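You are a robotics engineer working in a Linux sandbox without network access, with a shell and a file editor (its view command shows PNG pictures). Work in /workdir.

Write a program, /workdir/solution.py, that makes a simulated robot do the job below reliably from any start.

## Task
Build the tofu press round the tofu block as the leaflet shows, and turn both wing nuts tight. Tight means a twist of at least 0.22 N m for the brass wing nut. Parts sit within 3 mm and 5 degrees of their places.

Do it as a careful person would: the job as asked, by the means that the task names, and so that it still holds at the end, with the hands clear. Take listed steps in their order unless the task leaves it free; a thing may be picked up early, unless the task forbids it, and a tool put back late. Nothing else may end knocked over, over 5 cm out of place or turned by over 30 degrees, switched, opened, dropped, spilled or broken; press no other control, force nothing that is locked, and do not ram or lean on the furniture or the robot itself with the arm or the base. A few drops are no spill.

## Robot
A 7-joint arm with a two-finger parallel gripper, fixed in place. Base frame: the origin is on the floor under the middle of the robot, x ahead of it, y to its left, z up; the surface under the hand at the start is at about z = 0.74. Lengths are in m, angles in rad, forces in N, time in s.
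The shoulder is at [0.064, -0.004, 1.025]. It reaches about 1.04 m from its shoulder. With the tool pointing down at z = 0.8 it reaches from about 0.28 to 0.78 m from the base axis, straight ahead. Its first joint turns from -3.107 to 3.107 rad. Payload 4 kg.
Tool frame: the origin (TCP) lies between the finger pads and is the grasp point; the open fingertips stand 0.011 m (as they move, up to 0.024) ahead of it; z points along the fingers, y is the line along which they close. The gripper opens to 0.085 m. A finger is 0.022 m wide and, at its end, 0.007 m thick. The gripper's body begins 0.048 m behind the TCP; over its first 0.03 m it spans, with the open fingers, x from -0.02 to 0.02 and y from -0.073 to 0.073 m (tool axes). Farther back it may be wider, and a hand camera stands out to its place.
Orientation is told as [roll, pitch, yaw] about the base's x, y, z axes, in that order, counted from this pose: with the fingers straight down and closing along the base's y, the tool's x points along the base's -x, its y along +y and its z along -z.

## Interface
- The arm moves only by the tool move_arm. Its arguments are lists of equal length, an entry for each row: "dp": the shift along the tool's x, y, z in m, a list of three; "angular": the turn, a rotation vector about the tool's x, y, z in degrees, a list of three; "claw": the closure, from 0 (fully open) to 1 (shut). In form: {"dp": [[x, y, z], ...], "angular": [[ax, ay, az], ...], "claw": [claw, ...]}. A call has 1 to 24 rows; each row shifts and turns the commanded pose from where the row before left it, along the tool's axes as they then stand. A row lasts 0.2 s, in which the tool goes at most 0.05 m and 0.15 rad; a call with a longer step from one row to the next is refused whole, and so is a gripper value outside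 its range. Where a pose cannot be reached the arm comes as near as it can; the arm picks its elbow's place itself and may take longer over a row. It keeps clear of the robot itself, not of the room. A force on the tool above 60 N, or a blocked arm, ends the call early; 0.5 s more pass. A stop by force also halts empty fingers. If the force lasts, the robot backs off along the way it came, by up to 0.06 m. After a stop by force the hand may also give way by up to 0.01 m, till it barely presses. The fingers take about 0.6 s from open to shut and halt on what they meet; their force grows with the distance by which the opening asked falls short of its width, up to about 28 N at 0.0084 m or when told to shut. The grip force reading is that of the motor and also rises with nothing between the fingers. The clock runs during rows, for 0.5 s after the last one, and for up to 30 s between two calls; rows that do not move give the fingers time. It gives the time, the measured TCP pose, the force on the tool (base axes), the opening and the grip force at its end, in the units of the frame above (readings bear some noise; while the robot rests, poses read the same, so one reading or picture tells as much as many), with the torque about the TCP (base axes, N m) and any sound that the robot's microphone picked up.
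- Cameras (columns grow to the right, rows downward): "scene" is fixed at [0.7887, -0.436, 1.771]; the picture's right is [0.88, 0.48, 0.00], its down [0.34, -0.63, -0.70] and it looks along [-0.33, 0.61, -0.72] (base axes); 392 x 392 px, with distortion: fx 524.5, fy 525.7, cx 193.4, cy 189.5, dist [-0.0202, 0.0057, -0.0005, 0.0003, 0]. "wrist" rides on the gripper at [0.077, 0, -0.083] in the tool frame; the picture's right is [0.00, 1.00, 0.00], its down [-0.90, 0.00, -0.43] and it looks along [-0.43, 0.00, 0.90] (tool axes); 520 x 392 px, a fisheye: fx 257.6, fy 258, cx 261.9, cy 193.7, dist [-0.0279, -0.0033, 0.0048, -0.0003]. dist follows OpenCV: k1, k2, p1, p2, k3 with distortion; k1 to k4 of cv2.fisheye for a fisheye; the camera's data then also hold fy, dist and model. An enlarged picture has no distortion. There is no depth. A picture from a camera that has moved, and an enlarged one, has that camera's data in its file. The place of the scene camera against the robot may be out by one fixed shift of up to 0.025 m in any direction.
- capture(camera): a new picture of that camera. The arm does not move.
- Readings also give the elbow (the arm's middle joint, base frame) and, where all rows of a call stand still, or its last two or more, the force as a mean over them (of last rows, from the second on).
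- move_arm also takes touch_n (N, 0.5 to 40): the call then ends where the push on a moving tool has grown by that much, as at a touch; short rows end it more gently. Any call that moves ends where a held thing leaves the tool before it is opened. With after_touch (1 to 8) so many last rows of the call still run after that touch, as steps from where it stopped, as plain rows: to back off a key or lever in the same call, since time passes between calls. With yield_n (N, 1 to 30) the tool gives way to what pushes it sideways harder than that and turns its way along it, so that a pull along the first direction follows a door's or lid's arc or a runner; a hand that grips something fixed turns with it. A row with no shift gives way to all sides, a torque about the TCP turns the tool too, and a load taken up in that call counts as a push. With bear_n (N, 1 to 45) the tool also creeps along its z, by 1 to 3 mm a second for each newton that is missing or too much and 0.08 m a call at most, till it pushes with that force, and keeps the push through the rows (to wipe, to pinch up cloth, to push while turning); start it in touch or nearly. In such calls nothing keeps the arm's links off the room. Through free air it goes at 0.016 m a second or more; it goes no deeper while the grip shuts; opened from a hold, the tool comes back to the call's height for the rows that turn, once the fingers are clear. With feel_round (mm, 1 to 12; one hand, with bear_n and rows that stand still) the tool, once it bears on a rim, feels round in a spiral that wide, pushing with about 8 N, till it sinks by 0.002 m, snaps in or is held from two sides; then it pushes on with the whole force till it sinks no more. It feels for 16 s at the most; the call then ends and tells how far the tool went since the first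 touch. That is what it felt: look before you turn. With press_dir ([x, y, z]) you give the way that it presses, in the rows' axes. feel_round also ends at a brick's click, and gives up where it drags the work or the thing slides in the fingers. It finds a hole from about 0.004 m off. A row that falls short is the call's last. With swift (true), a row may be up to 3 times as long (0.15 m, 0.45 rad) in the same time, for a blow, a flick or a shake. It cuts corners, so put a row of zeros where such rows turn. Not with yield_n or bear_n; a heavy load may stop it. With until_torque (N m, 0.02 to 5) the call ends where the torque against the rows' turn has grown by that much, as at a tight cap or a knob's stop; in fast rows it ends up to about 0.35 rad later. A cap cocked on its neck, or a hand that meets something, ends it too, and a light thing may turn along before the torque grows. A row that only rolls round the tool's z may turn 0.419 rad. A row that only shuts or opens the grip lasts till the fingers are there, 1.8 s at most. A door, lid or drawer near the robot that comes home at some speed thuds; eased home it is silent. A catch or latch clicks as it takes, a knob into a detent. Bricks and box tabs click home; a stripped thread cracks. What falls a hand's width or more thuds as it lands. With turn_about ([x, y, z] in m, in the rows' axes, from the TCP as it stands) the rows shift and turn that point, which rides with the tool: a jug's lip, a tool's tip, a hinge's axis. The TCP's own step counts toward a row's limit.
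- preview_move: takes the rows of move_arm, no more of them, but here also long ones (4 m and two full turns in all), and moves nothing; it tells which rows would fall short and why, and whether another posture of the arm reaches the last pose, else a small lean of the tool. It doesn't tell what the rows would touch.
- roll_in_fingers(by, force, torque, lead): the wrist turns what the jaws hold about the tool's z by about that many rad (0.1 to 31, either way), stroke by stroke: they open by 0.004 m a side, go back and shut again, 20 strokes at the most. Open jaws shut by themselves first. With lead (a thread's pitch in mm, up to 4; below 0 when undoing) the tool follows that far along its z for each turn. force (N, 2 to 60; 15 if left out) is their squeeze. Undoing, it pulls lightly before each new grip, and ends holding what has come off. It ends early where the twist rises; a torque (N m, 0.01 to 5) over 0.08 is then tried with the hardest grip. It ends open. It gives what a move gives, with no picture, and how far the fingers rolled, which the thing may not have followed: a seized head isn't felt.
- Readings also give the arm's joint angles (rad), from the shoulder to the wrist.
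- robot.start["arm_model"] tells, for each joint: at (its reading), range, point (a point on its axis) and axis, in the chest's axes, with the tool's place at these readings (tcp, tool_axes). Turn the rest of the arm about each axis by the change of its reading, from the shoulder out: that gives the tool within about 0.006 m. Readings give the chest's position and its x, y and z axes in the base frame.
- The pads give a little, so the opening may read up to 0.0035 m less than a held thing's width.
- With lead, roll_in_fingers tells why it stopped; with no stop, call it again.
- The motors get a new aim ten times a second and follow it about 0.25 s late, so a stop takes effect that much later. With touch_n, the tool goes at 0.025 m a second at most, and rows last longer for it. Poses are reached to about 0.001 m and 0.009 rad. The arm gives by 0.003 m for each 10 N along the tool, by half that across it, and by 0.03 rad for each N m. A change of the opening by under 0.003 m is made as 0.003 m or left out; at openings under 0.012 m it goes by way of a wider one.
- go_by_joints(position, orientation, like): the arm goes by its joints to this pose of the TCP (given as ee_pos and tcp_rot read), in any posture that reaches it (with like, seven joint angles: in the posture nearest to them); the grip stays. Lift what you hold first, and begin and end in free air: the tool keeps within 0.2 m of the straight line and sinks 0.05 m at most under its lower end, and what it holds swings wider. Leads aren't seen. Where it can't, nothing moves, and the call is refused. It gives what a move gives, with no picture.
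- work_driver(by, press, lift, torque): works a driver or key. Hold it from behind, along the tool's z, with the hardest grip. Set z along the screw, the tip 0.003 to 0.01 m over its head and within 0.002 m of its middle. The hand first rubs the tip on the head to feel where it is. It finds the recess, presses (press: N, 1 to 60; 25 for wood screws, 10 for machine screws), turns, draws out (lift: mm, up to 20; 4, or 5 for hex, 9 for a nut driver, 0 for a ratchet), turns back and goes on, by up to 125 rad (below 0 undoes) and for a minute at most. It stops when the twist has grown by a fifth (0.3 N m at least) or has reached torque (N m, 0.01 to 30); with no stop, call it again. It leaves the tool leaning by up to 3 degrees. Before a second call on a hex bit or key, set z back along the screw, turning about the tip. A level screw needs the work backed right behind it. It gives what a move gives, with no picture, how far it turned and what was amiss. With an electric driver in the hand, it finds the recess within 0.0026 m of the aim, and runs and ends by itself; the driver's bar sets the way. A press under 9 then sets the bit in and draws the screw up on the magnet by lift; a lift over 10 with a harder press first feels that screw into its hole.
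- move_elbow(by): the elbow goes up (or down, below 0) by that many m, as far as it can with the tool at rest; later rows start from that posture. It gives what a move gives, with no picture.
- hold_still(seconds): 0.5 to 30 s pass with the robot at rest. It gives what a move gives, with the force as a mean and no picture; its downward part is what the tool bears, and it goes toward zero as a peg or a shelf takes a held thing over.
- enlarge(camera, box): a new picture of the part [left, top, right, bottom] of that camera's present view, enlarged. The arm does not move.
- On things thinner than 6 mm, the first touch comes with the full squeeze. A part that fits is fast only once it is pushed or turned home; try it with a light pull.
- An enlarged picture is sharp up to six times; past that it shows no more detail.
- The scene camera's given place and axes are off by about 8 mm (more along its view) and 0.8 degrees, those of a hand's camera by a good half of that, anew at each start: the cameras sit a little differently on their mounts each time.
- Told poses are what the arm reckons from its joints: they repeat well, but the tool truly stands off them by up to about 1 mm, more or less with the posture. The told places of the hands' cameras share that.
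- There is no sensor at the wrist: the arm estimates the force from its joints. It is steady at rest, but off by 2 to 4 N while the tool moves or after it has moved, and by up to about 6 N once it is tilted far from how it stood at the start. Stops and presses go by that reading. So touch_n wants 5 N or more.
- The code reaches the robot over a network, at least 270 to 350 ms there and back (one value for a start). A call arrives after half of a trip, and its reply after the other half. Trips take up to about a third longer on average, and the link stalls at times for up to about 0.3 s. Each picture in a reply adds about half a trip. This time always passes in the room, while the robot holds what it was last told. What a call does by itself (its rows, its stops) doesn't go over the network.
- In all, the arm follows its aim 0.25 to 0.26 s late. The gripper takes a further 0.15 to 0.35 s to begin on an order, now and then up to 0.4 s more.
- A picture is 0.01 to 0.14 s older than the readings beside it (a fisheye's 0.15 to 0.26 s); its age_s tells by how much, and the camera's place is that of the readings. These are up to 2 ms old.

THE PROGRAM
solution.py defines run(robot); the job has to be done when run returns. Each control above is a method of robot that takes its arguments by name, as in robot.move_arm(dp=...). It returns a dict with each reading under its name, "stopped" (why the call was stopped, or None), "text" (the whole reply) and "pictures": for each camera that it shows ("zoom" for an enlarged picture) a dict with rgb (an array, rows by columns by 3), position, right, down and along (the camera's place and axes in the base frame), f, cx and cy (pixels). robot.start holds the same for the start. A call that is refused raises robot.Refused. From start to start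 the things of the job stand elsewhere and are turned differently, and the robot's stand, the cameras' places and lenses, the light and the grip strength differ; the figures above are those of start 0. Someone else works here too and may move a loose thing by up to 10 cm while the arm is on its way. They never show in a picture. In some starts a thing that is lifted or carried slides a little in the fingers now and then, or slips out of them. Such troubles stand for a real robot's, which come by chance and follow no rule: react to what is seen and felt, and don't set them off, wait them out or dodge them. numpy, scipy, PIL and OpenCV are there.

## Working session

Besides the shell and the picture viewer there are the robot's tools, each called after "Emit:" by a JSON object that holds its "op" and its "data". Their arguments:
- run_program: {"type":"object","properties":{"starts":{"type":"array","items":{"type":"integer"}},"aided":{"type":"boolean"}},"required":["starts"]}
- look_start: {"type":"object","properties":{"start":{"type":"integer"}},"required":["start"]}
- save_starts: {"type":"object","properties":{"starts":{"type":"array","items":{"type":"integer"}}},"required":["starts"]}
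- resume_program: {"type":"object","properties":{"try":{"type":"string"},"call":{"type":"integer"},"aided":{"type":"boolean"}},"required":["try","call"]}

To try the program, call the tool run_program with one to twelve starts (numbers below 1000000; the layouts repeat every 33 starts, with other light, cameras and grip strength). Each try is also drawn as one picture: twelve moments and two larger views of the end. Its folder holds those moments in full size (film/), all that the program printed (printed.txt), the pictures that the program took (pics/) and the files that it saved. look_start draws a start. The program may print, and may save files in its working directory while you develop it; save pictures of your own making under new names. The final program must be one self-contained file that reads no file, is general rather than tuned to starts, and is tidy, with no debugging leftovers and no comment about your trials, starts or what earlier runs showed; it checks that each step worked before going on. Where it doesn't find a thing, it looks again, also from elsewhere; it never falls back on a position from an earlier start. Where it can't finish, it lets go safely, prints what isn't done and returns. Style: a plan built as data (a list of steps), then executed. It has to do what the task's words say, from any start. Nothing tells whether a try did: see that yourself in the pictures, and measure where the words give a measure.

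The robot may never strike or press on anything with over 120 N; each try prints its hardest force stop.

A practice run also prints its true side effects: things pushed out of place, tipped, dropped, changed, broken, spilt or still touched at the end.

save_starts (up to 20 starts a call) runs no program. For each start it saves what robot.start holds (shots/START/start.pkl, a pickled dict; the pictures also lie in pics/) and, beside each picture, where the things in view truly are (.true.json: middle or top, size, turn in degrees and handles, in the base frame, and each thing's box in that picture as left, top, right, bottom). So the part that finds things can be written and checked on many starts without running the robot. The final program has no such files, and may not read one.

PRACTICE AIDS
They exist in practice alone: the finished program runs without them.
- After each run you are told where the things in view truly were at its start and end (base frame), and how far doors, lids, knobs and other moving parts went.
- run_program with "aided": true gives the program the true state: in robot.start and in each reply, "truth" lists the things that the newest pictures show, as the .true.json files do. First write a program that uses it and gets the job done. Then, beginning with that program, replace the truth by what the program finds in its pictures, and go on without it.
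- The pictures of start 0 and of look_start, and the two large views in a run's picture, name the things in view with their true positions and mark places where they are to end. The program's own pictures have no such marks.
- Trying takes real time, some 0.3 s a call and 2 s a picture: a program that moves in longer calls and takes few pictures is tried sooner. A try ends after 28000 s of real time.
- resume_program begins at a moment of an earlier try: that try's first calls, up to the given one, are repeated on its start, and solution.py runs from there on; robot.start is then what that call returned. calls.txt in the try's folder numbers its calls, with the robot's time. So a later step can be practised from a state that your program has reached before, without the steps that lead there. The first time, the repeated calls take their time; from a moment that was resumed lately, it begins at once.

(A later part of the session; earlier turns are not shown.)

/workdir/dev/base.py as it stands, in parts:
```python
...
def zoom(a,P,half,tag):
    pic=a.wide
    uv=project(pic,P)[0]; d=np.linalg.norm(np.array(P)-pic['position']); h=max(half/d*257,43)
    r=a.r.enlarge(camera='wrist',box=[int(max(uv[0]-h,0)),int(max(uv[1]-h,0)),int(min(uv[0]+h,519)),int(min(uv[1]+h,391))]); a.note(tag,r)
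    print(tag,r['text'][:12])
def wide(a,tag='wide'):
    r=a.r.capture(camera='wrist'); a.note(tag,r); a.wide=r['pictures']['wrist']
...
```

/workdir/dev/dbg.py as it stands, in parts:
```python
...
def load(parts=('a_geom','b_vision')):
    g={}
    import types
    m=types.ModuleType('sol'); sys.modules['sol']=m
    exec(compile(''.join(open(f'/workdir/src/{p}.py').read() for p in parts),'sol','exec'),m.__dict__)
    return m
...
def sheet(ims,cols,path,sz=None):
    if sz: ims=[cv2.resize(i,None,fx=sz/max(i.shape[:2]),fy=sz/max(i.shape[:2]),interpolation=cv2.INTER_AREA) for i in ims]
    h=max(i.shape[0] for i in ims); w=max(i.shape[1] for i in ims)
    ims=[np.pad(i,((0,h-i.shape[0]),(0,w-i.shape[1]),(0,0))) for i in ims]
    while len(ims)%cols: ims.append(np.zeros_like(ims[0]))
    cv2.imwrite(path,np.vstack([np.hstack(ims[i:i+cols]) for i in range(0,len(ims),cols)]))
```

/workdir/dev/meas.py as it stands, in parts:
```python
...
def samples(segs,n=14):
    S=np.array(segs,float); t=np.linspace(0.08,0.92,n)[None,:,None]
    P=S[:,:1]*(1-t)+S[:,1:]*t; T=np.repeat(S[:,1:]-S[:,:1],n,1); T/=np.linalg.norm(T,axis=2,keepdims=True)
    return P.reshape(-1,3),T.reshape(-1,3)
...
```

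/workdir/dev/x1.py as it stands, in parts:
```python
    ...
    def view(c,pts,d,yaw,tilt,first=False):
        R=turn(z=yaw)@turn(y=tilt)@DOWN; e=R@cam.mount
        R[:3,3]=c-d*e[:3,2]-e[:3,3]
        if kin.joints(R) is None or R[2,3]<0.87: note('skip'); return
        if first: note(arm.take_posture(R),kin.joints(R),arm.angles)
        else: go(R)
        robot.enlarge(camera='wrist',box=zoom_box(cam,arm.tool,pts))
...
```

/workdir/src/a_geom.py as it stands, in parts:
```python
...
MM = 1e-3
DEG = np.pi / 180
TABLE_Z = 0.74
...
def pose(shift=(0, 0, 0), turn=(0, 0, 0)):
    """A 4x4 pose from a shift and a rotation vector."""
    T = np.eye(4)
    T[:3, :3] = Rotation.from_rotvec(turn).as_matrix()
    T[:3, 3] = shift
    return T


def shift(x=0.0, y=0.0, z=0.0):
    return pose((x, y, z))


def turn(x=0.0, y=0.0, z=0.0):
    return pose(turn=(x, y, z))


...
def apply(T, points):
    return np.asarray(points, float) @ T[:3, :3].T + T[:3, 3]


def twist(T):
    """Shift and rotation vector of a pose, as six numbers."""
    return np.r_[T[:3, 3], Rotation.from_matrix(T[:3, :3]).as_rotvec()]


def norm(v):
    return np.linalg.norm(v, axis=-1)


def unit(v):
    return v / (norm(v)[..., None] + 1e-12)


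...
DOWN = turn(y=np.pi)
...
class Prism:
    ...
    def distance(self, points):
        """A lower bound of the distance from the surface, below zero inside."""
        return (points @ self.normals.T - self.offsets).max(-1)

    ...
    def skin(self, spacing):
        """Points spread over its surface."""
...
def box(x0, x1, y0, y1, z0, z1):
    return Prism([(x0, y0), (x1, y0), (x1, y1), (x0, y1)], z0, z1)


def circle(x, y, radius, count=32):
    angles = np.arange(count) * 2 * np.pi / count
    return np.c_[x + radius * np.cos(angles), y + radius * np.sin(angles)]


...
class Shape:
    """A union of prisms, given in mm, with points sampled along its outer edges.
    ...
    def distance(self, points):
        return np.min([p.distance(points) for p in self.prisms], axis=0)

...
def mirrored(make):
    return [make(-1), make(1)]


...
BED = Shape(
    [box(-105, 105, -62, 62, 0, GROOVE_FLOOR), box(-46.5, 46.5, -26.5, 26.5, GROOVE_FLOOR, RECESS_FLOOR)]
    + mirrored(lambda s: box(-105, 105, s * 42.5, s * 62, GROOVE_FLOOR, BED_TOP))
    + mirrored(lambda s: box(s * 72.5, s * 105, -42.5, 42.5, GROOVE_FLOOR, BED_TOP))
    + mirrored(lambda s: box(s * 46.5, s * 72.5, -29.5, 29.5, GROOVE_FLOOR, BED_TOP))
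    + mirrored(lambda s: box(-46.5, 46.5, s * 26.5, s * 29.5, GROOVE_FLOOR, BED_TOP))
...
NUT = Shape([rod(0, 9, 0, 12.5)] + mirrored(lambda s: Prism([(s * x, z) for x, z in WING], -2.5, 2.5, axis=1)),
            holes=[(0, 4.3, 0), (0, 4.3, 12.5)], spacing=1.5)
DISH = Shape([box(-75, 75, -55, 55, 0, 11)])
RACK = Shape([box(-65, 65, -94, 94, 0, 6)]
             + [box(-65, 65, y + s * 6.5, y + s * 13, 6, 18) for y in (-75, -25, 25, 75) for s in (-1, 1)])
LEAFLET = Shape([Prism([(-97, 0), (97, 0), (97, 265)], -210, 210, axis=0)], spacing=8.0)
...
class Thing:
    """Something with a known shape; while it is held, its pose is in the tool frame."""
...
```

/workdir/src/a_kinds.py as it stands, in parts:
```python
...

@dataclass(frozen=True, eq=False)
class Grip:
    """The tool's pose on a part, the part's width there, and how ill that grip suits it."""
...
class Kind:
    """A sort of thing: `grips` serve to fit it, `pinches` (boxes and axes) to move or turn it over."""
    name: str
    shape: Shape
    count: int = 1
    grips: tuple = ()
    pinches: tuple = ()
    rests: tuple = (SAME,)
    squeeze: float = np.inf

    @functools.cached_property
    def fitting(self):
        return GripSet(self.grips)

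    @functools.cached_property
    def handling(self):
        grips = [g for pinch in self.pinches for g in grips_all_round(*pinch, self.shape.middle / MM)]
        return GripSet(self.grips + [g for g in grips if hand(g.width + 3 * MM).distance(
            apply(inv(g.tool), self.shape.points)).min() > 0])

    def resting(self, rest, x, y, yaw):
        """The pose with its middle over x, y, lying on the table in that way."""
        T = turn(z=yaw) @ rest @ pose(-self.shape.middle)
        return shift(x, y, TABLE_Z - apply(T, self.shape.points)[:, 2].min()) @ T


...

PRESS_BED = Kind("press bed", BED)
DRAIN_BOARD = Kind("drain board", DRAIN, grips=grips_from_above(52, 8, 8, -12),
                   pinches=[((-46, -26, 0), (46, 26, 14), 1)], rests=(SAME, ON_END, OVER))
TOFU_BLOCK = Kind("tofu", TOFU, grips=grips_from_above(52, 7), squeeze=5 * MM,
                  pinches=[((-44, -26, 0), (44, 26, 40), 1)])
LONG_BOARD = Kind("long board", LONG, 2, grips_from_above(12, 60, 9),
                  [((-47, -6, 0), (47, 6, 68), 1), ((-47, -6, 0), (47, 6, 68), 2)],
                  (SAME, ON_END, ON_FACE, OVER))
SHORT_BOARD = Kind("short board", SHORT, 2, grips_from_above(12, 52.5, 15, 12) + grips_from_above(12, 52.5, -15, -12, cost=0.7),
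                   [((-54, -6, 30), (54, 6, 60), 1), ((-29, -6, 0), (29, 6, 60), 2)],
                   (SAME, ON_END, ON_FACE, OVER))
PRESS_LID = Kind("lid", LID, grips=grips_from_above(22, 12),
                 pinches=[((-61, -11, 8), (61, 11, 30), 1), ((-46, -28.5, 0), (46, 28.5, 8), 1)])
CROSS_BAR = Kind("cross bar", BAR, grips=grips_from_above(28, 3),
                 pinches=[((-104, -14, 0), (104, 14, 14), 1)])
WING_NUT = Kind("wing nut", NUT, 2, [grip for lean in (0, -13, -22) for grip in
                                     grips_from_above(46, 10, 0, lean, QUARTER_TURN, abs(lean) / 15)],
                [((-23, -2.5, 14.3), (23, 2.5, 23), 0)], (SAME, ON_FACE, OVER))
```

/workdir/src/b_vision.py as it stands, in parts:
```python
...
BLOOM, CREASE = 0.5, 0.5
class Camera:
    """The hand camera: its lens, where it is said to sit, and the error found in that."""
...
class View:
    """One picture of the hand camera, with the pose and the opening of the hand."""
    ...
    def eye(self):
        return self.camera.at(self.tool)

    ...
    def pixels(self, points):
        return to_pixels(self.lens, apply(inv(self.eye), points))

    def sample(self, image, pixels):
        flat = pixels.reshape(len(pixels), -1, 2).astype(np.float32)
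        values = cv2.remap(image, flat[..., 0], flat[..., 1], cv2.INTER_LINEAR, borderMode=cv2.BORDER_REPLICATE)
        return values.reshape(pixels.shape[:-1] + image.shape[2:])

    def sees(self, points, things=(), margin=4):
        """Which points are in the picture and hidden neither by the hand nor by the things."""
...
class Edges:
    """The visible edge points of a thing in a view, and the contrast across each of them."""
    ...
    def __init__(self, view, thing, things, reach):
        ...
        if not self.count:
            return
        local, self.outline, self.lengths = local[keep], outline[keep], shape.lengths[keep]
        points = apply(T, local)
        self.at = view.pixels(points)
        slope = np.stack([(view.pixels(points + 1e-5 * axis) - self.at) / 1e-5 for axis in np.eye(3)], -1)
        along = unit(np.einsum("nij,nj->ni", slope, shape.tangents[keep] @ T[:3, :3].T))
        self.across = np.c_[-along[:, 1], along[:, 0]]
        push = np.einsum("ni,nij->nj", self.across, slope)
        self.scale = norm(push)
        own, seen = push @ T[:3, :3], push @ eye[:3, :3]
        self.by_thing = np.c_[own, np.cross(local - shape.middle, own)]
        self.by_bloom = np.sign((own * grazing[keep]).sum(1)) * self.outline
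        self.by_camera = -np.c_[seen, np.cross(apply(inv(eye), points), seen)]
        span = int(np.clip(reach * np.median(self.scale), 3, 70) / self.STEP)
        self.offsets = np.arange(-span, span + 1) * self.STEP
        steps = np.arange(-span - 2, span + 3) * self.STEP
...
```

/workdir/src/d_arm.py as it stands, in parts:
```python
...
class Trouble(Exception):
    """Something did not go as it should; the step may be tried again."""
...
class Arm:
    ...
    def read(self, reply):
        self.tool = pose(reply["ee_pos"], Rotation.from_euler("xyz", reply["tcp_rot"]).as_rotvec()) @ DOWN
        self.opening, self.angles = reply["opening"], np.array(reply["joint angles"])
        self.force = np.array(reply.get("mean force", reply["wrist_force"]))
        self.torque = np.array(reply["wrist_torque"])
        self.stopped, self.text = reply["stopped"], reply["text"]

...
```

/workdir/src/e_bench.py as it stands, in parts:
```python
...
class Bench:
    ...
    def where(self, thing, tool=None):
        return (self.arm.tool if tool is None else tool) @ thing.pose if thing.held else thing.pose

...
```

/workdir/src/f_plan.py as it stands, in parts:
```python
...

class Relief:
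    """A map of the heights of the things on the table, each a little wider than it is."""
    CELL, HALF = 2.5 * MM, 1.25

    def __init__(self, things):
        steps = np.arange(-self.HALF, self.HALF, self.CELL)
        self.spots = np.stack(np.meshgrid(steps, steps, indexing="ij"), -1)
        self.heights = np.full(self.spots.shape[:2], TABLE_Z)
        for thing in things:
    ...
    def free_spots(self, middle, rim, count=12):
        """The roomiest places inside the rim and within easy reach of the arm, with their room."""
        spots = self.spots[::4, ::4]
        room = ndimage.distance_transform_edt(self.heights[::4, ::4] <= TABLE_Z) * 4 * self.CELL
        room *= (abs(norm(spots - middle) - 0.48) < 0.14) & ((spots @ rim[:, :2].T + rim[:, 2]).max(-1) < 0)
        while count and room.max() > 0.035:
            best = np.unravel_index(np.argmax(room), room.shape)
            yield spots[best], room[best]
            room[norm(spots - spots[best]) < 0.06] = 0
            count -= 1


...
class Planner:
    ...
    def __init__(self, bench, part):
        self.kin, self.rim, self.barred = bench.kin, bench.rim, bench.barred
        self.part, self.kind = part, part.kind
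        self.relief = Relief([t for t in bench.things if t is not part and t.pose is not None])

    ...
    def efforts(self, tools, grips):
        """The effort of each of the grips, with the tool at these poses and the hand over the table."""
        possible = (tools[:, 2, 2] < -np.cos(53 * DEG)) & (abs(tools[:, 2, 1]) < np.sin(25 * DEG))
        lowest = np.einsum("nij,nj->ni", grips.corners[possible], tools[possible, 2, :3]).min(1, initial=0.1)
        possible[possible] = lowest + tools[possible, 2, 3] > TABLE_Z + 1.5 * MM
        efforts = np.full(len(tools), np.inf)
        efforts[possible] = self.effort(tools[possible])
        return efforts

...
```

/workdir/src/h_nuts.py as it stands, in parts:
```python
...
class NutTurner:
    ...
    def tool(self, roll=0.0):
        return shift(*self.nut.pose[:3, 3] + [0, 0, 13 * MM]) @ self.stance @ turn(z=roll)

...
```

```bash
cd /workdir && cat > dev/data.py <<'E'
import sys,pickle,glob,json,numpy as np,cv2,types,os
def loadall():
    m=types.ModuleType('sol'); sys.modules['sol']=m
    src=''.join(open(f).read() for f in sorted(glob.glob('/workdir/src/*.py')))
    open('/tmp/sol_src.py','w').write(src)
    m.note=lambda *a:None; m.snap=lambda *a:''
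    exec(compile(src,'/tmp/sol_src.py','exec'),m.__dict__)
    m.tw=lambda T: m.twist(T)*[1e3,1e3,1e3,57.3,57.3,57.3]
    return m
S=loadall(); globals().update({k:v for k,v in S.__dict__.items() if not k.startswith('__')})
np.set_printoptions(precision=2,suppress=True,linewidth=200)
from dbg import sheet
def tool_of(r): return pose(r["ee_pos"], Rotation.from_euler("xyz", r["tcp_rot"]).as_rotvec()) @ DOWN
_K={'steel press bed':PRESS_BED,'slatted drain board':DRAIN_BOARD,'firm tofu block':TOFU_BLOCK,'long side board':LONG_BOARD,'short end board':SHORT_BOARD,'press lid':PRESS_LID,'dark cross bar':CROSS_BAR,'brass wing nut':WING_NUT,'board rack':getattr(S,'BOARD_RACK',Kind('rack',RACK)),'blue tofu dish':getattr(S,'TOFU_DISH',Kind('dish',DISH)),'leaflet':getattr(S,'LEAFLET_STAND',Kind('leaflet',LEAFLET))}
def truths(ts):
    out=[]
    for t in ts:
        if t['name'] in _K:
            k=_K[t['name']]; sh=k.shape; R=turn(z=t['yaw']*DEG)@turn(x=t.get('tilt',0)*DEG)
            T=shift(*t['centre'])@R@shift(*-sh.middle)
            if sh is not NUT: T[2,3]=t['foot_top_z'][0]
            if not any(o.kind is k and norm(o.pose[:3,3]-T[:3,3])<.01 for o in out): out.append(Thing(k.name,sh,T,kind=k))
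    return out
def dataset(run):
    log=pickle.load(open(run+'/log.pkl','rb')); st=log[0][2]
    cam=Camera(st['pictures']['wrist'],tool_of(st)); wide=[];zoom=[];ts=[];op=st['opening']
    for n,k,r in log:
        if isinstance(r,str): continue
        op=r.get('opening',op); ts+=r.get('truth') or []
        p=r.get('pictures') or {}
        if n in('start','capture') and 'wrist' in p: wide.append(View(p['wrist'],cam,op))
        if 'zoom' in p: zoom.append(View(p['zoom'],cam,op))
    return cam,wide,zoom,truths(ts)
def shot(s):
    st=pickle.load(open(f'/workdir/shots/{s}/start.pkl','rb')); cam=Camera(st['pictures']['wrist'],tool_of(st)); ts=[]
    for f in glob.glob(f'/workdir/shots/{s}/pics/*.true.json'):
        d=json.load(open(f)); ts+=d['things'] if isinstance(d,dict) else d
    return cam,View(st['pictures']['wrist'],cam,st['opening']),truths(ts)
def draw(view,things,k=1.5,col=(0,255,0),im=None):
    if im is None: im=cv2.resize(view.lens['rgb'][:,:,::-1],None,fx=k,fy=k,interpolation=cv2.INTER_CUBIC)
    for t in things:
        e=Edges(view,t,[t],0.001)
        if not e.count: continue
        for p in e.at:
            q=(p+0.5)*k-0.5; cv2.circle(im,(int(q[0]*16),int(q[1]*16)),9,col,-1,cv2.LINE_AA,4)
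    return im
E
cat > dev/t11.py <<'E'
import sys; sys.path.insert(0,'dev')
from data import *
ims=[]
for r in sorted(glob.glob('runs/028_*')):
    cam,W,Z,T=dataset(r)
    lf=[t for t in T if t.name=='leaflet']
    v=max(W,key=lambda v:v.sees(apply(lf[0].pose,LEAFLET.points)).mean())
    ims.append(draw(v,T))
sheet(ims,2,'out/s.png')
E
python3 dev/t11.py
```

```text
(no output)
```

View /workdir/out/s.png

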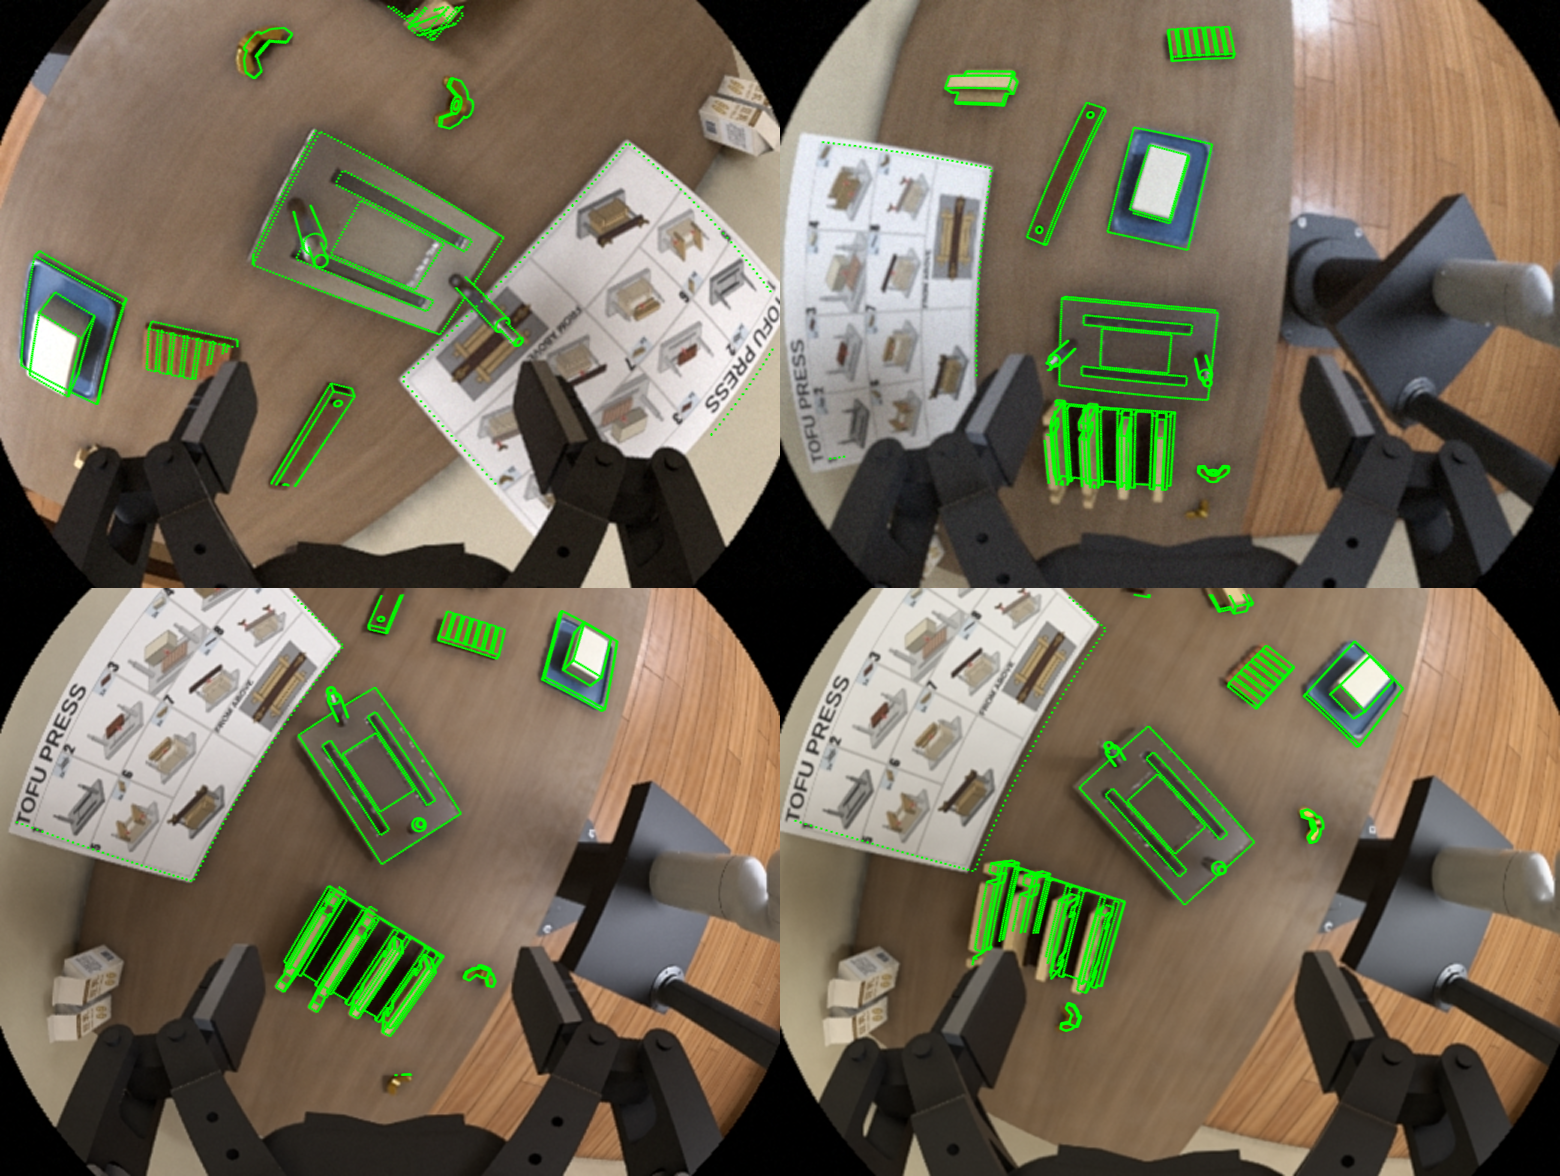

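```bash
cd /workdir && cat > dev/t12.py <<'E'
import sys; sys.path.insert(0,'dev')
from data import *
import collections
def feat(rgb):
    l=np.log(rgb+12); return np.stack([l.mean(-1),l[...,0]-l[...,1],l[...,1]-l[...,2]],-1)
sets=[(f's{s}',)+(lambda c,v,t:([v],t))(*shot(s)) for s in range(33)]+[(r,)+(lambda c,w,z,t:(w,t))(*dataset(r)) for r in sorted(glob.glob('runs/028_*')+glob.glob('runs/025_*'))]
D=collections.defaultdict(list); refs=[]
for name,W,T in sets:
    hull=ConvexHull(np.vstack([t.pose[None,:2,3] for t in T if t.name!='leaflet'])).equations
    g=np.stack(np.meshgrid(np.arange(-.2,1,.01),np.arange(-.8,1,.01)),-1).reshape(-1,2); g=g[(g@hull[:,:2].T+hull[:,2]).max(1)<0.02]
    g=np.c_[g,np.full(len(g),TABLE_Z)]
    for v in W[:13 if '028' in name else 8]:
        ok=v.sees(g,T,10)
        if ok.sum()<200: continue
        F=feat(v.rgb).astype(np.float32); tb=v.sample(F,v.pixels(g[ok])); ref=np.median(tb,0); refs.append(ref); D['table'].append(tb[::10]-ref)
        for t in T:
            p=np.vstack([q.skin(.004) for q in t.shape.prisms]) if t.name!='leaflet' else t.shape.prisms[0].skin(.02)
            p=p[t.shape.distance(p)<-(.0005 if t.name!='leaflet' else .003)] 
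            p=apply(t.pose,p); ok=v.sees(p,[o for o in T if o is not t],10)
            px=v.pixels(p[ok])
            if len(px)<20: continue
            m=np.zeros(F.shape[:2],np.uint8); m[np.rint(px[:,1]).astype(int),np.rint(px[:,0]).astype(int)]=1
            m=cv2.erode(cv2.morphologyEx(m,cv2.MORPH_CLOSE,np.ones((3,3) if t.name!='leaflet' else (15,15),np.uint8)),np.ones((3,3),np.uint8))
            if m.sum(): x=F[m>0]-ref; D[t.name].append(x[np.random.randint(len(x),size=100)])
refs=np.array(refs); print('ref',np.percentile(refs,[0,50,100],axis=0))
im=np.full((900,1500,3),255,np.uint8)
cols=[(0,0,0),(128,128,128),(0,0,255),(0,200,200),(0,160,0),(255,160,0),(255,0,255),(0,80,160),(0,140,255),(255,0,0),(80,0,80),(200,200,255)]
for (k,x),c in zip(D.items(),cols):
    x=np.vstack(x); print(k,len(x),np.percentile(x,[10,50,90],axis=0).T.tolist().__class__(np.round(np.percentile(x,[10,50,90],axis=0).T,2).tolist()))
    for p in x[np.random.randint(len(x),size=700)]:
        cv2.circle(im,(int(375+p[1]*700),int(450-p[2]*500)),1,c,-1); cv2.circle(im,(int(1150+p[0]*250),int(450-p[2]*500)),1,c,-1)
    cv2.putText(im,k,(10,20+20*list(D).index(k)),0,.6,c,2)
cv2.imwrite('out/s.png',im)
E
python3 dev/t12.py
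```

```text
ref [[4.4  0.09 0.11]
 [4.71 0.18 0.22]
 [4.91 0.3  0.32]]
table 10588 [[-0.25, 0.0, 0.15], [-0.03, 0.0, 0.02], [-0.04, -0.0, 0.03]]
wing nut 12800 [[-0.72, -0.43, 0.07], [0.01, 0.12, 0.18], [0.2, 0.6, 0.88]]
```

View /workdir/out/s.png

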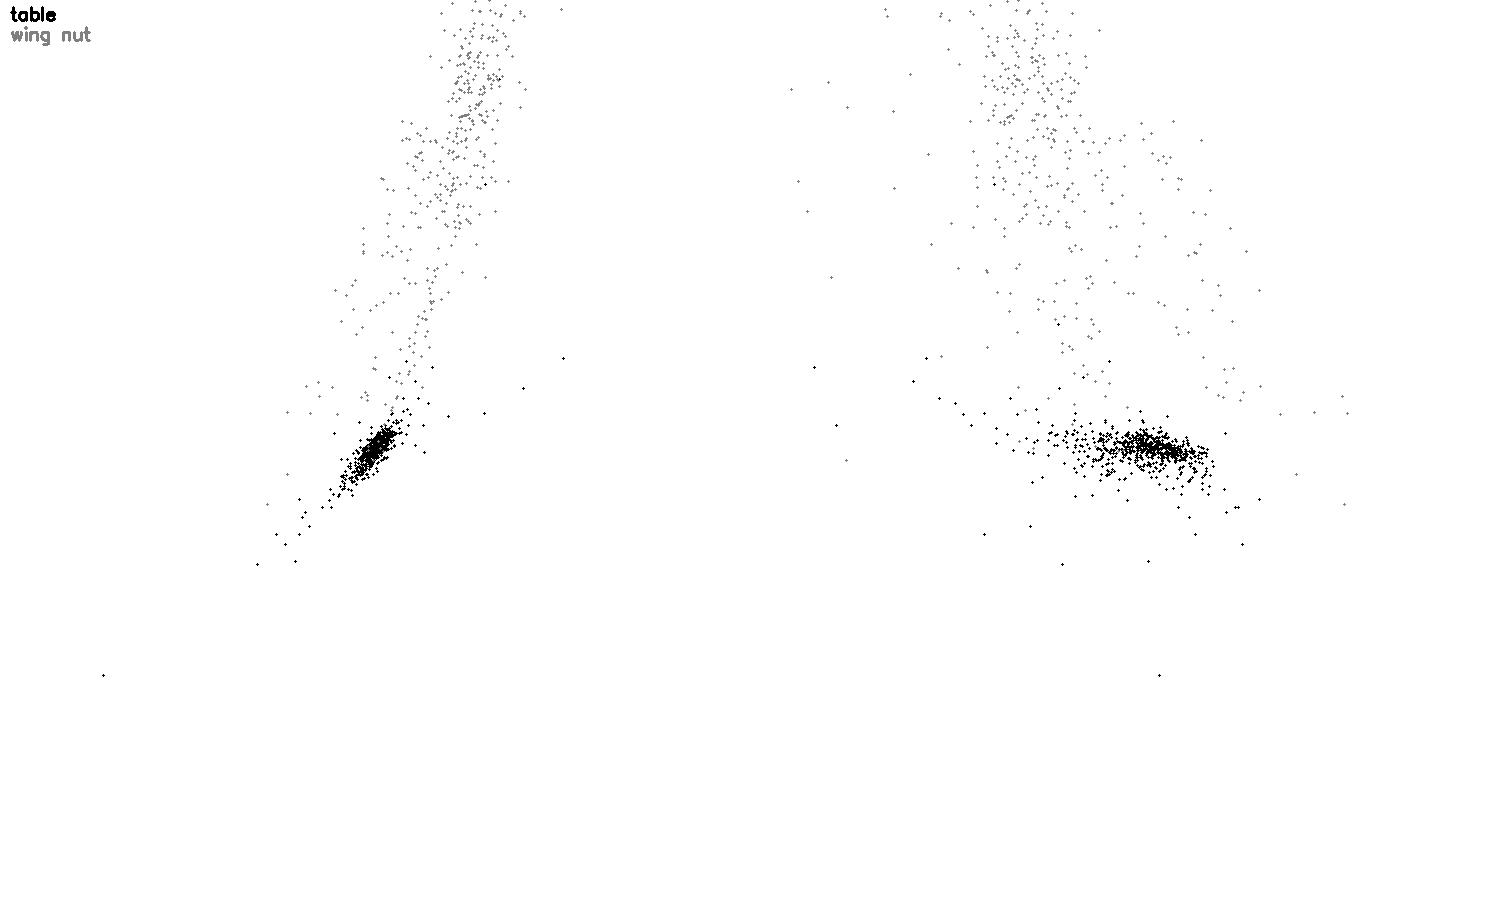

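```bash
cd /workdir && python3 - <<'E'
s=open('dev/t12.py').read()
s=s.replace("p=np.vstack([q.skin(.004) for q in t.shape.prisms]) if t.name!='leaflet' else t.shape.prisms[0].skin(.02)","p=np.random.uniform(t.shape.low,t.shape.high,(3000,3))")
s=s.replace("im=np.full((900,1500,3)","im=np.full((700,1300,3)").replace("450-p[2]*500","400-p[2]*400").replace("1150+p[0]*250","1050+p[0]*220")
open('dev/t12.py','w').write(s)
E
python3 dev/t12.py
```

```text
ref [[4.4  0.09 0.11]
 [4.71 0.18 0.22]
 [4.91 0.3  0.32]]
table 10588 [[-0.25, 0.0, 0.15], [-0.03, 0.0, 0.02], [-0.04, -0.0, 0.03]]
press bed 8300 [[-0.42, -0.13, 0.17], [-0.14, -0.08, -0.04], [-0.18, -0.09, -0.03]]
drain board 9500 [[-0.35, -0.15, 0.01], [0.0, 0.24, 0.27], [-0.01, 0.14, 0.19]]
tofu 12300 [[-0.21, 0.61, 0.81], [-0.18, -0.16, -0.03], [-0.19, -0.15, -0.02]]
long board 24400 [[-0.36, 0.03, 0.34], [-0.04, -0.0, 0.05], [-0.03, 0.1, 0.16]]
short board 15100 [[-0.44, 0.24, 0.48], [-0.05, -0.03, 0.06], [0.05, 0.09, 0.18]]
lid 6200 [[-0.25, 0.4, 0.67], [-0.08, -0.04, 0.04], [0.02, 0.06, 0.19]]
cross bar 7900 [[-0.69, -0.42, -0.29], [0.08, 0.13, 0.17], [-0.01, 0.04, 0.09]]
wing nut 14200 [[-0.69, -0.38, -0.0], [0.0, 0.11, 0.17], [0.1, 0.54, 0.83]]
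dish 7800 [[-0.56, -0.01, 0.22], [-0.45, -0.37, -0.2], [-0.5, -0.43, -0.25]]
leaflet 4500 [[-0.01, 0.49, 0.69], [-0.16, -0.14, -0.03], [-0.2, -0.16, -0.01]]
rack 6000 [[-1.6, -0.98, -0.42], [0.02, 0.11, 0.19], [-0.01, 0.08, 0.22]]
```

View /workdir/out/s.png

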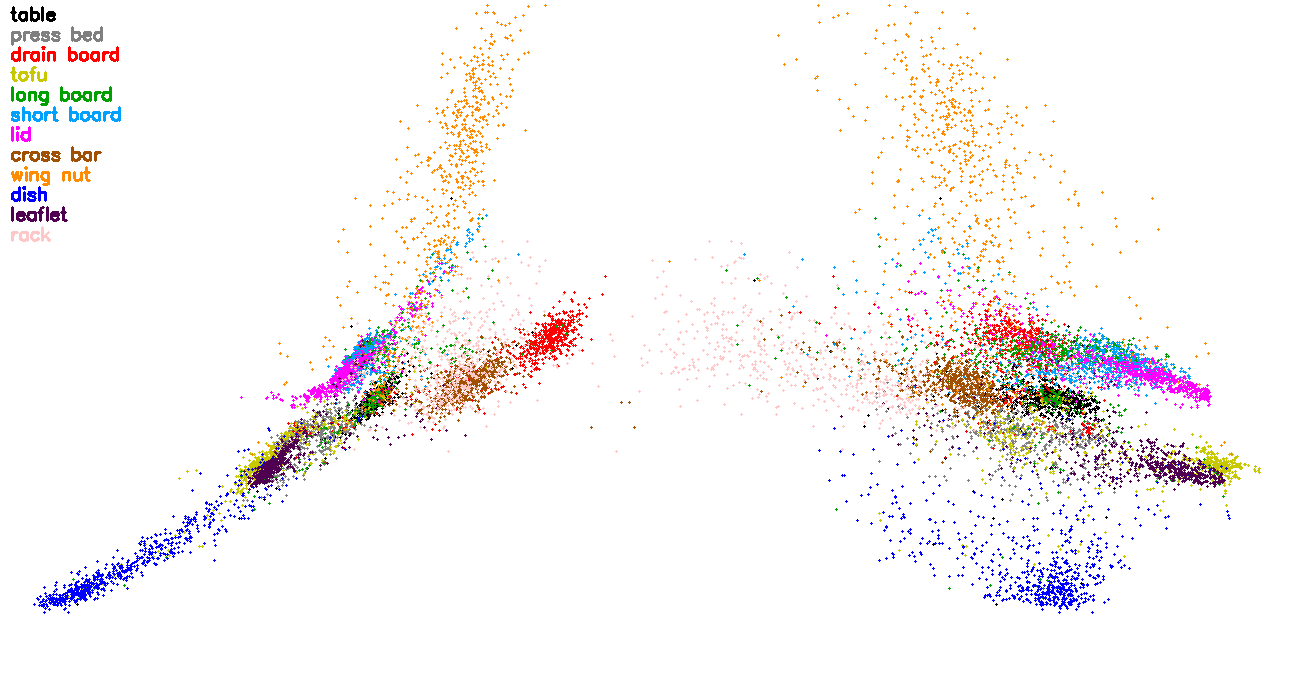

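```bash
cd /workdir && python3 - <<'E'
s=open('src/a_kinds.py').read()
s=s.replace('''    name: str
    shape: Shape
    count: int = 1
''','''    name: str
    shape: Shape
    material: str
    count: int = 1
''')
s=s.replace('Kind("press bed", BED)','Kind("press bed", BED, "steel")\nBOARD_RACK = Kind("rack", RACK, "dark wood")\nTOFU_DISH = Kind("dish", DISH, "blue")\nLEAFLET_STAND = Kind("leaflet", LEAFLET, "white")')
s=s.replace('DRAIN, grips','DRAIN, "red wood", grips').replace('TOFU, grips','TOFU, "white", grips').replace('LONG, 2,','LONG, "pale wood", 2,').replace('SHORT, 2,','SHORT, "pale wood", 2,').replace('LID, grips','LID, "pale wood", grips').replace('BAR, grips','BAR, "dark wood", grips').replace('NUT, 2,','NUT, "brass", 2,')
open('src/a_kinds.py','w').write(s)
s=open('src/f_plan.py').read()
i=s.index('class Relief'); j=s.index('@dataclass\nclass Move')
open('/tmp/relief.txt','w').write(s[i:j]); s=s[:i]+s[j:]
s=s.replace('Relief([t for t in bench.things if t is not part and t.pose is not None])','Relief([t for t in bench.things if t is not part])')
open('src/f_plan.py','w').write(s)
s=open('src/a_geom.py').read()
s=s.replace('DISH = Shape([box(-75, 75, -55, 55, 0, 11)])','DISH = Shape([box(-75, 75, -55, 55, 0, 5)] + mirrored(lambda s: box(-75, 75, s * 51, s * 55, 5, 11))\n             + mirrored(lambda s: box(s * 71, s * 75, -55, 55, 5, 11)))')
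open('src/a_geom.py','w').write(s)
E
cat > src/c_find.py <<'E'


# ---------------------------------------------------------------- finding things

# Brightness, redness and yellowness against the table's, in shade and in light.
MATERIALS = {
    "table": ((-0.35, 0.02, 0.03), (0.2, -0.02, -0.03)),
    "steel": ((-0.5, -0.08, -0.08), (0.1, -0.1, -0.12)),
    "white": ((0.3, -0.13, -0.13), (0.85, -0.17, -0.16)),
    "blue": ((-0.6, -0.25, -0.3), (0.1, -0.45, -0.5)),
    "brass": ((-0.3, 0.07, 0.35), (-0.5, 0.16, 0.95)),
    "pale wood": ((-0.4, 0.05, 0.19), (0.7, -0.08, 0.02)),
    "red wood": ((-0.35, 0.25, 0.16), (0.0, 0.22, 0.12)),
    "dark wood": ((-0.3, 0.13, 0.04), (-1.6, 0.1, 0.07)),
}
TINT_SPREAD = np.array([0.2, 0.035, 0.05], np.float32)


def tints(rgb):
    light = np.log(rgb + 12)
    return np.stack([light.mean(-1), light[..., 0] - light[..., 1], light[..., 1] - light[..., 2]], -1)


def square(middle, half, count):
    """A grid of points on the table."""
    steps = np.linspace(-half, half, count)
    x, y = np.meshgrid(middle[0] + steps, middle[1] + steps, indexing="ij")
    return np.stack([x, y, np.full_like(x, TABLE_Z)], -1)


def table_tint(samples, guess):
    """The middle of the samples that have about the guessed hue."""
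    for _ in range(3):
        alike = norm((samples - guess)[:, 1:]) < 0.045
        guess = np.median(samples[alike], axis=0) if alike.any() else guess
    return guess


class Relief:
    """A map of the heights of the things on the table, each grown by a margin."""
    CELL, HALF = 2.5 * MM, 1.25

    def __init__(self, things, margin=4 * MM):
        self.spots = square((0, 0), self.HALF, round(2 * self.HALF / self.CELL) + 1)[..., :2]
        self.heights = np.full(self.spots.shape[:2], TABLE_Z)
        for thing in things:
            if thing.pose is not None and not thing.held:
                corners = apply(thing.pose, thing.shape.corners)
                low, high = self.cells(np.array([corners.min(0) - 3 * margin, corners.max(0) + 3 * margin]))
                area = np.s_[low[0]:high[0] + 1, low[1]:high[1] + 1]
                tops = [prism.tops(thing.pose, self.spots[area], margin) for prism in thing.shape.prisms]
                self.heights[area] = np.max(tops + [self.heights[area]], axis=0)

    def cells(self, points):
        return np.clip(np.rint((points[..., :2] + self.HALF) / self.CELL).astype(int), 0, len(self.heights) - 1)

    def under(self, points):
        cells = self.cells(points)
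        return self.heights[cells[..., 0], cells[..., 1]]

    def clears(self, points):
        return (points[..., 2] > self.under(points) - 1e-4).all(-1)

    def free_spots(self, middle, rim, count=12):
        """The roomiest places inside the rim and within easy reach of the arm, with their room."""
        spots = self.spots[::4, ::4]
        room = ndimage.distance_transform_edt(self.heights[::4, ::4] <= TABLE_Z) * 4 * self.CELL
        room *= (abs(norm(spots - middle) - 0.48) < 0.14) & (inside(rim, spots) > 0.09)
        while count and room.max() > 0.035:
            best = np.unravel_index(np.argmax(room), room.shape)
            yield spots[best], room[best]
            room[norm(spots - spots[best]) < 0.06] = 0
            count -= 1


def inside(rim, points):
    """How far points lie inside a convex rim, seen from above."""
    return -(points[..., :2] @ rim[:, :2].T + rim[:, 2]).max(-1)


class Overhead:
    """A view thrown onto the table top, with the materials and the edges in it marked."""
    SIZE = 440

    def __init__(self, view, table, load=None):
        self.view, self.eye = view, view.eye[:3, 3]
        axis, lens = view.eye[:3, 2], view.lens
        distance = (TABLE_Z - self.eye[2]) / axis[2]
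        half = distance * min(0.6 * lens["rgb"].shape[1] / lens["f"], 1)
        spots = square(self.eye + distance * axis, half, self.SIZE)
        self.corner, self.cell = spots[0, 0, :2], 2 * half / (self.SIZE - 1)
        self.seen = view.sees(spots.reshape(-1, 3), [load] if load else []).reshape(spots.shape[:2])
        self.seen &= unit(self.eye - spots)[..., 2] > 0.55
        pixels = view.pixels(spots)
        tint = tints(view.sample(view.rgb, pixels))
        tint = (tint - table_tint(tint[self.seen][::7], table).astype(np.float32)) / TINT_SPREAD
        likeness = {}
        for name, ends in MATERIALS.items():
            shade, light = np.array(ends, np.float32) / TINT_SPREAD
            along = np.clip((tint - shade) @ (light - shade) / norm(light - shade) ** 2, 0, 1)
            likeness[name] = (2 + ((tint - shade - along[..., None] * (light - shade)) ** 2).sum(-1)) ** -3
        total = sum(likeness.values()) + 20 ** -3
        self.materials = {name: (value / total * self.seen).astype(np.float16) for name, value in likeness.items()}
        tone = view.sample(view.tone, pixels)
        dx, dy = np.gradient(tone, axis=(0, 1))
        power = (dx ** 2 + dy ** 2).sum(-1)
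        crest = (power / (ndimage.maximum_filter(power, 3) + 1e-6)) ** 3 * self.seen / (power + 1.5)
        self.edges = np.dstack([(dy ** 2 - dx ** 2).sum(-1) * crest, -2 * (dx * dy).sum(-1) * crest])

    def shadow(self, points):
        """Where in the grid the rays through these points meet the table."""
        stretch = (self.eye[2] - TABLE_Z) / np.maximum(self.eye[2] - points[..., 2:], 0.02)
        return (self.eye[:2] - self.corner + (points[..., :2] - self.eye[:2]) * stretch) / self.cell

    def pick(self, image, points):
        cells = np.clip(self.shadow(points) + 0.5, 0, self.SIZE - 1).astype(int)
        return image[cells[..., 0], cells[..., 1]]

    def evidence(self, material, known, blur):
        """Maps of: seen at all, the material, and the direction of edges; known things count less."""
        novel = np.ones(self.seen.shape, np.float32)
        for thing in known:
            for prism in thing.shape.prisms:
                corners = self.shadow(apply(thing.pose, prism.corners))[:, ::-1]
                cv2.fillConvexPoly(novel, cv2.convexHull(np.rint(corners).astype(np.int32)), 0.6)
        sigma = max(blur / self.cell, 0.8)
        colour = cv2.GaussianBlur(self.materials[material] * novel, (0, 0), sigma)
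        edges = cv2.GaussianBlur(self.edges, (0, 0), sigma) * 1.6 * sigma
        edges *= (novel / np.maximum(norm(edges), 1))[..., None]
        return np.pad(np.dstack([self.seen, colour, edges])[1:-1, 1:-1], [(1, 1), (1, 1), (0, 0)])


def table_rim(overheads):
    """The table top's outline, as the lines that bound it."""
    spots = square((0, 0), 1.1, 221)
    seen = sum(o.pick(np.pad(o.seen[1:-1, 1:-1], 1), spots).astype(int) for o in overheads)
    table = sum(o.pick(np.pad(o.materials["table"][1:-1, 1:-1], 1), spots) for o in overheads)
    patches, _ = ndimage.label(ndimage.binary_opening(table > np.maximum(0.6 * seen, 1.1), iterations=2))
    sizes = np.bincount(patches[patches > 0], minlength=2)
    if sizes.max() < 300:
        raise Trouble("the table cannot be made out")
    return ConvexHull(spots[(sizes > 0.1 * sizes.max())[patches]][:, :2]).equations


class Search:
    """Guesses many poses for a thing, rests them on what is known, and improves the best of them."""

    def __init__(self, kind, overheads, things, random):
        self.kind, self.overheads, self.random = kind, overheads, random
        self.known = [t for t in things if t.pose is not None and not t.held]
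        self.relief = Relief(self.known, 0)
        self.relief.heights = ndimage.minimum_filter(self.relief.heights, 3)
        shape = kind.shape
        core = random.uniform(shape.low, shape.high, (3000, 3))
        self.core = core[shape.distance(core) < -MM][:40]
        self.marks = random.choice(len(shape.points), 150, replace=False, p=shape.lengths / shape.lengths.sum())
        self.grain = np.clip(norm(shape.size) / 30, 3 * MM, 7 * MM)

    def focus(self, blur):
        self.maps = [o.evidence(self.kind.material, self.known, blur) for o in self.overheads]

    def rested(self, poses):
        points = spread(poses, self.kind.shape.points[self.marks])
        poses[:, 2, 3] += (self.relief.under(points) - points[..., 2]).max(1)
        return poses

    def scores(self, poses, count=150):
        shape, marks = self.kind.shape, self.marks[:count]
        points, core = spread(poses, shape.points[marks]), spread(poses, self.core[:count // 3])
        tangents = spread(poses, shape.tangents[marks]) - poses[:, None, :3, 3]
        sums = np.zeros((4, len(poses)))
        for overhead, maps in zip(self.overheads, self.maps):
            colour = overhead.pick(maps, core)
            rows = colour[..., 0].any(1)
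            eyes = np.einsum("ni,nij->nj", overhead.eye - poses[rows, :3, 3], poses[rows, :3, :3])
            a, b = (eyes @ n[marks].T - (n * shape.points)[marks].sum(1) for n in (shape.first, shape.second))
            edge, away = overhead.pick(maps, points[rows]), points[rows] - overhead.eye
            x, y = np.moveaxis(tangents[rows, :, :2] - away[..., :2] * tangents[rows, :, 2:] / away[..., 2:], -1, 0)
            weight = edge[..., 0] * np.where(a * b < 0, 1, CREASE * ((a > 0) & ~shape.smooth[marks]))
            agreement = (edge[..., 2] * (x * x - y * y) + edge[..., 3] * 2 * x * y) / (x * x + y * y + 0.05)
            sums[:2] += colour[..., 1].mean(1), colour[..., 0].mean(1)
            sums[2:, rows] += (weight * agreement).mean(1), weight.mean(1)
        return 0.6 * sums[0] / (sums[1] + 0.3) + sums[2] / (sums[3] + 0.15)

    def guesses(self, spots, count, tumbled):
        """Poses that cover places where the thing's material is seen from several sides."""
        rise = self.random.uniform(0, min(self.kind.shape.size[2], 0.04), len(spots))
        seeds = np.c_[spots[:, :2], self.relief.under(spots) + rise]
        seen, colour = sum(o.pick(maps, seeds)[:, :2] for o, maps in zip(self.overheads, self.maps)).T
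        chance = (colour / (seen + 0.5)).astype(float) ** 4 + 1e-12
        seeds = seeds[self.random.choice(len(seeds), count, p=chance / chance.sum())]
        poses = np.array(self.kind.rests)[self.random.integers(len(self.kind.rests), size=count)]
        if tumbled:
            poses[:, :3, :3] = Rotation.from_quat(self.random.normal(size=(count, 4))).as_matrix()
        poses = self.turned(poses, self.random.uniform(-np.pi, np.pi, (count, 1)) * [0, 0, 1])
        anchors = self.core[self.random.integers(len(self.core), size=count)]
        poses[:, :3, 3] = seeds - np.einsum("nij,nj->ni", poses[:, :3, :3], anchors)
        return self.rested(poses)

    def turned(self, poses, turns):
        """The poses, each turned about the thing's middle."""
        moved = poses.copy()
        moved[:, :3, :3] = Rotation.from_rotvec(turns).as_matrix() @ poses[:, :3, :3]
        moved[:, :3, 3] += (poses - moved)[:, :3, :3] @ self.kind.shape.middle
        return moved

    def best(self, spots, tumbled=False):
        """The likeliest poses, the best first, and their scores."""
        self.focus(self.grain)
        poses = self.guesses(spots, 12000 if tumbled else 5000, tumbled)
        scores = np.concatenate([self.scores(part, 60) for part in np.array_split(poses, 6)])
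        for keep, stride in ((250, 1.5), (80, 0.8), (25, 0.4), (10, 0.2)):
            poses = poses[np.argsort(-scores)[:keep]]
            self.focus(min(stride, 1) * self.grain)
            scores, broods = self.scores(poses), 600 // keep
            for _ in range(8 if tumbled else 4):
                steps = self.random.normal(size=(keep * broods, 6)) * self.random.random((keep * broods, 6))
                steps *= 2 * stride * self.grain
                turns = steps[:, 3:] * [2 * tumbled, 2 * tumbled, 1] * 3 / norm(self.kind.shape.size)
                young = self.turned(np.repeat(poses, broods, axis=0), turns)
                young[:, :2, 3] += steps[:, :2]
                fitness = self.scores(self.rested(young)).reshape(keep, broods)
                better = fitness.max(1) > scores
                poses[better] = young.reshape(keep, broods, 4, 4)[better, fitness.argmax(1)[better]]
                scores = np.maximum(scores, fitness.max(1))
        order = np.argsort(-scores)
        return poses[order], scores[order]


def spread(poses, points):
    """The points at each of many poses."""
    return points @ poses[:, :3, :3].transpose(0, 2, 1) + poses[:, None, :3, 3]
E
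cat > dev/t13.py <<'E'
import sys; sys.path.insert(0,'dev')
from data import *
import time
def first_tint(v):
    p=v.tool[:2,3]; g=square(p+.12*unit(p),.15,40).reshape(-1,3); g=g[v.sees(g)]
    x=tints(v.sample(v.rgb,v.pixels(g))); return table_tint(x,np.median(x,0))
if len(sys.argv)<2:
  for s in range(33):
    cam,v,T=shot(s)
    hull=ConvexHull(np.vstack([t.pose[None,:2,3] for t in T if t.name!='leaflet'])).equations
    g=square((0,0),1,200).reshape(-1,3); g=g[inside(hull,g)>0]; g=g[v.sees(g,T,10)]
    print(s,first_tint(v)-np.median(tints(v.sample(v.rgb,v.pixels(g))),0),end='; ')
ims=[]
for r in sys.argv[1:]:
    cam,W,Z,T=dataset(r); t0=time.time(); tb=first_tint(W[0]); O=[Overhead(v,tb) for v in W[:8]]; rim=table_rim(O); print(time.time()-t0)
    g=square((.35,.15),.8,640); seen=sum(o.pick(np.pad(o.seen[1:-1,1:-1],1),g).astype(int) for o in O)
    C={'table':(60,60,60),'steel':(160,120,120),'white':(255,255,255),'blue':(255,0,0),'brass':(0,255,255),'pale wood':(0,200,0),'red wood':(0,0,255),'dark wood':(150,0,150)}
    im=sum(sum(o.pick(np.pad(o.materials[m][1:-1,1:-1],1),g).astype(np.float32) for o in O)[...,None]*np.array(c) for m,c in C.items())/np.maximum(seen,1)[...,None]
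    im[abs(inside(rim,g))<.002]=(0,128,255); ims.append(im.astype(np.uint8))
if ims: sheet(ims,2,'out/s.png')
E
python3 dev/t13.py; python3 dev/t13.py runs/028_*
```

```text
Traceback (most recent call last):
  File "/workdir/dev/t13.py", line 2, in <module>
    from data import *
  File "/workdir/dev/data.py", line 14, in <module>
    _K={'steel press bed':PRESS_BED,'slatted drain board':DRAIN_BOARD,'firm tofu block':TOFU_BLOCK,'long side board':LONG_BOARD,'short end board':SHORT_BOARD,'press lid':PRESS_LID,'dark cross bar':CROSS_BAR,'brass wing nut':WING_NUT,'board rack':getattr(S,'BOARD_RACK',Kind('rack',RACK)),'blue tofu dish':getattr(S,'TOFU_DISH',Kind('dish',DISH)),'leaflet':getattr(S,'LEAFLET_STAND',Kind('leaflet',LEAFLET))}
                                                                                                                                                                                                                                                                             ~~~~^^^^^^^^^^^^^
TypeError: Kind.__init__() missing 1 required positional argument: 'material'
Traceback (most recent call last):
  File "/workdir/dev/t13.py", line 2, in <module>
    from data import *
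  File "/workdir/dev/data.py", line 14, in <module>
    _K={'steel press bed':PRESS_BED,'slatted drain board':DRAIN_BOARD,'firm tofu block':TOFU_BLOCK,'long side board':LONG_BOARD,'short end board':SHORT_BOARD,'press lid':PRESS_LID,'dark cross bar':CROSS_BAR,'brass wing nut':WING_NUT,'board rack':getattr(S,'BOARD_RACK',Kind('rack',RACK)),'blue tofu dish':getattr(S,'TOFU_DISH',Kind('dish',DISH)),'leaflet':getattr(S,'LEAFLET_STAND',Kind('leaflet',LEAFLET))}
                                                                                                                                                                                                                                                                             ~~~~^^^^^^^^^^^^^
TypeError: Kind.__init__() missing 1 required positional argument: 'material'
```

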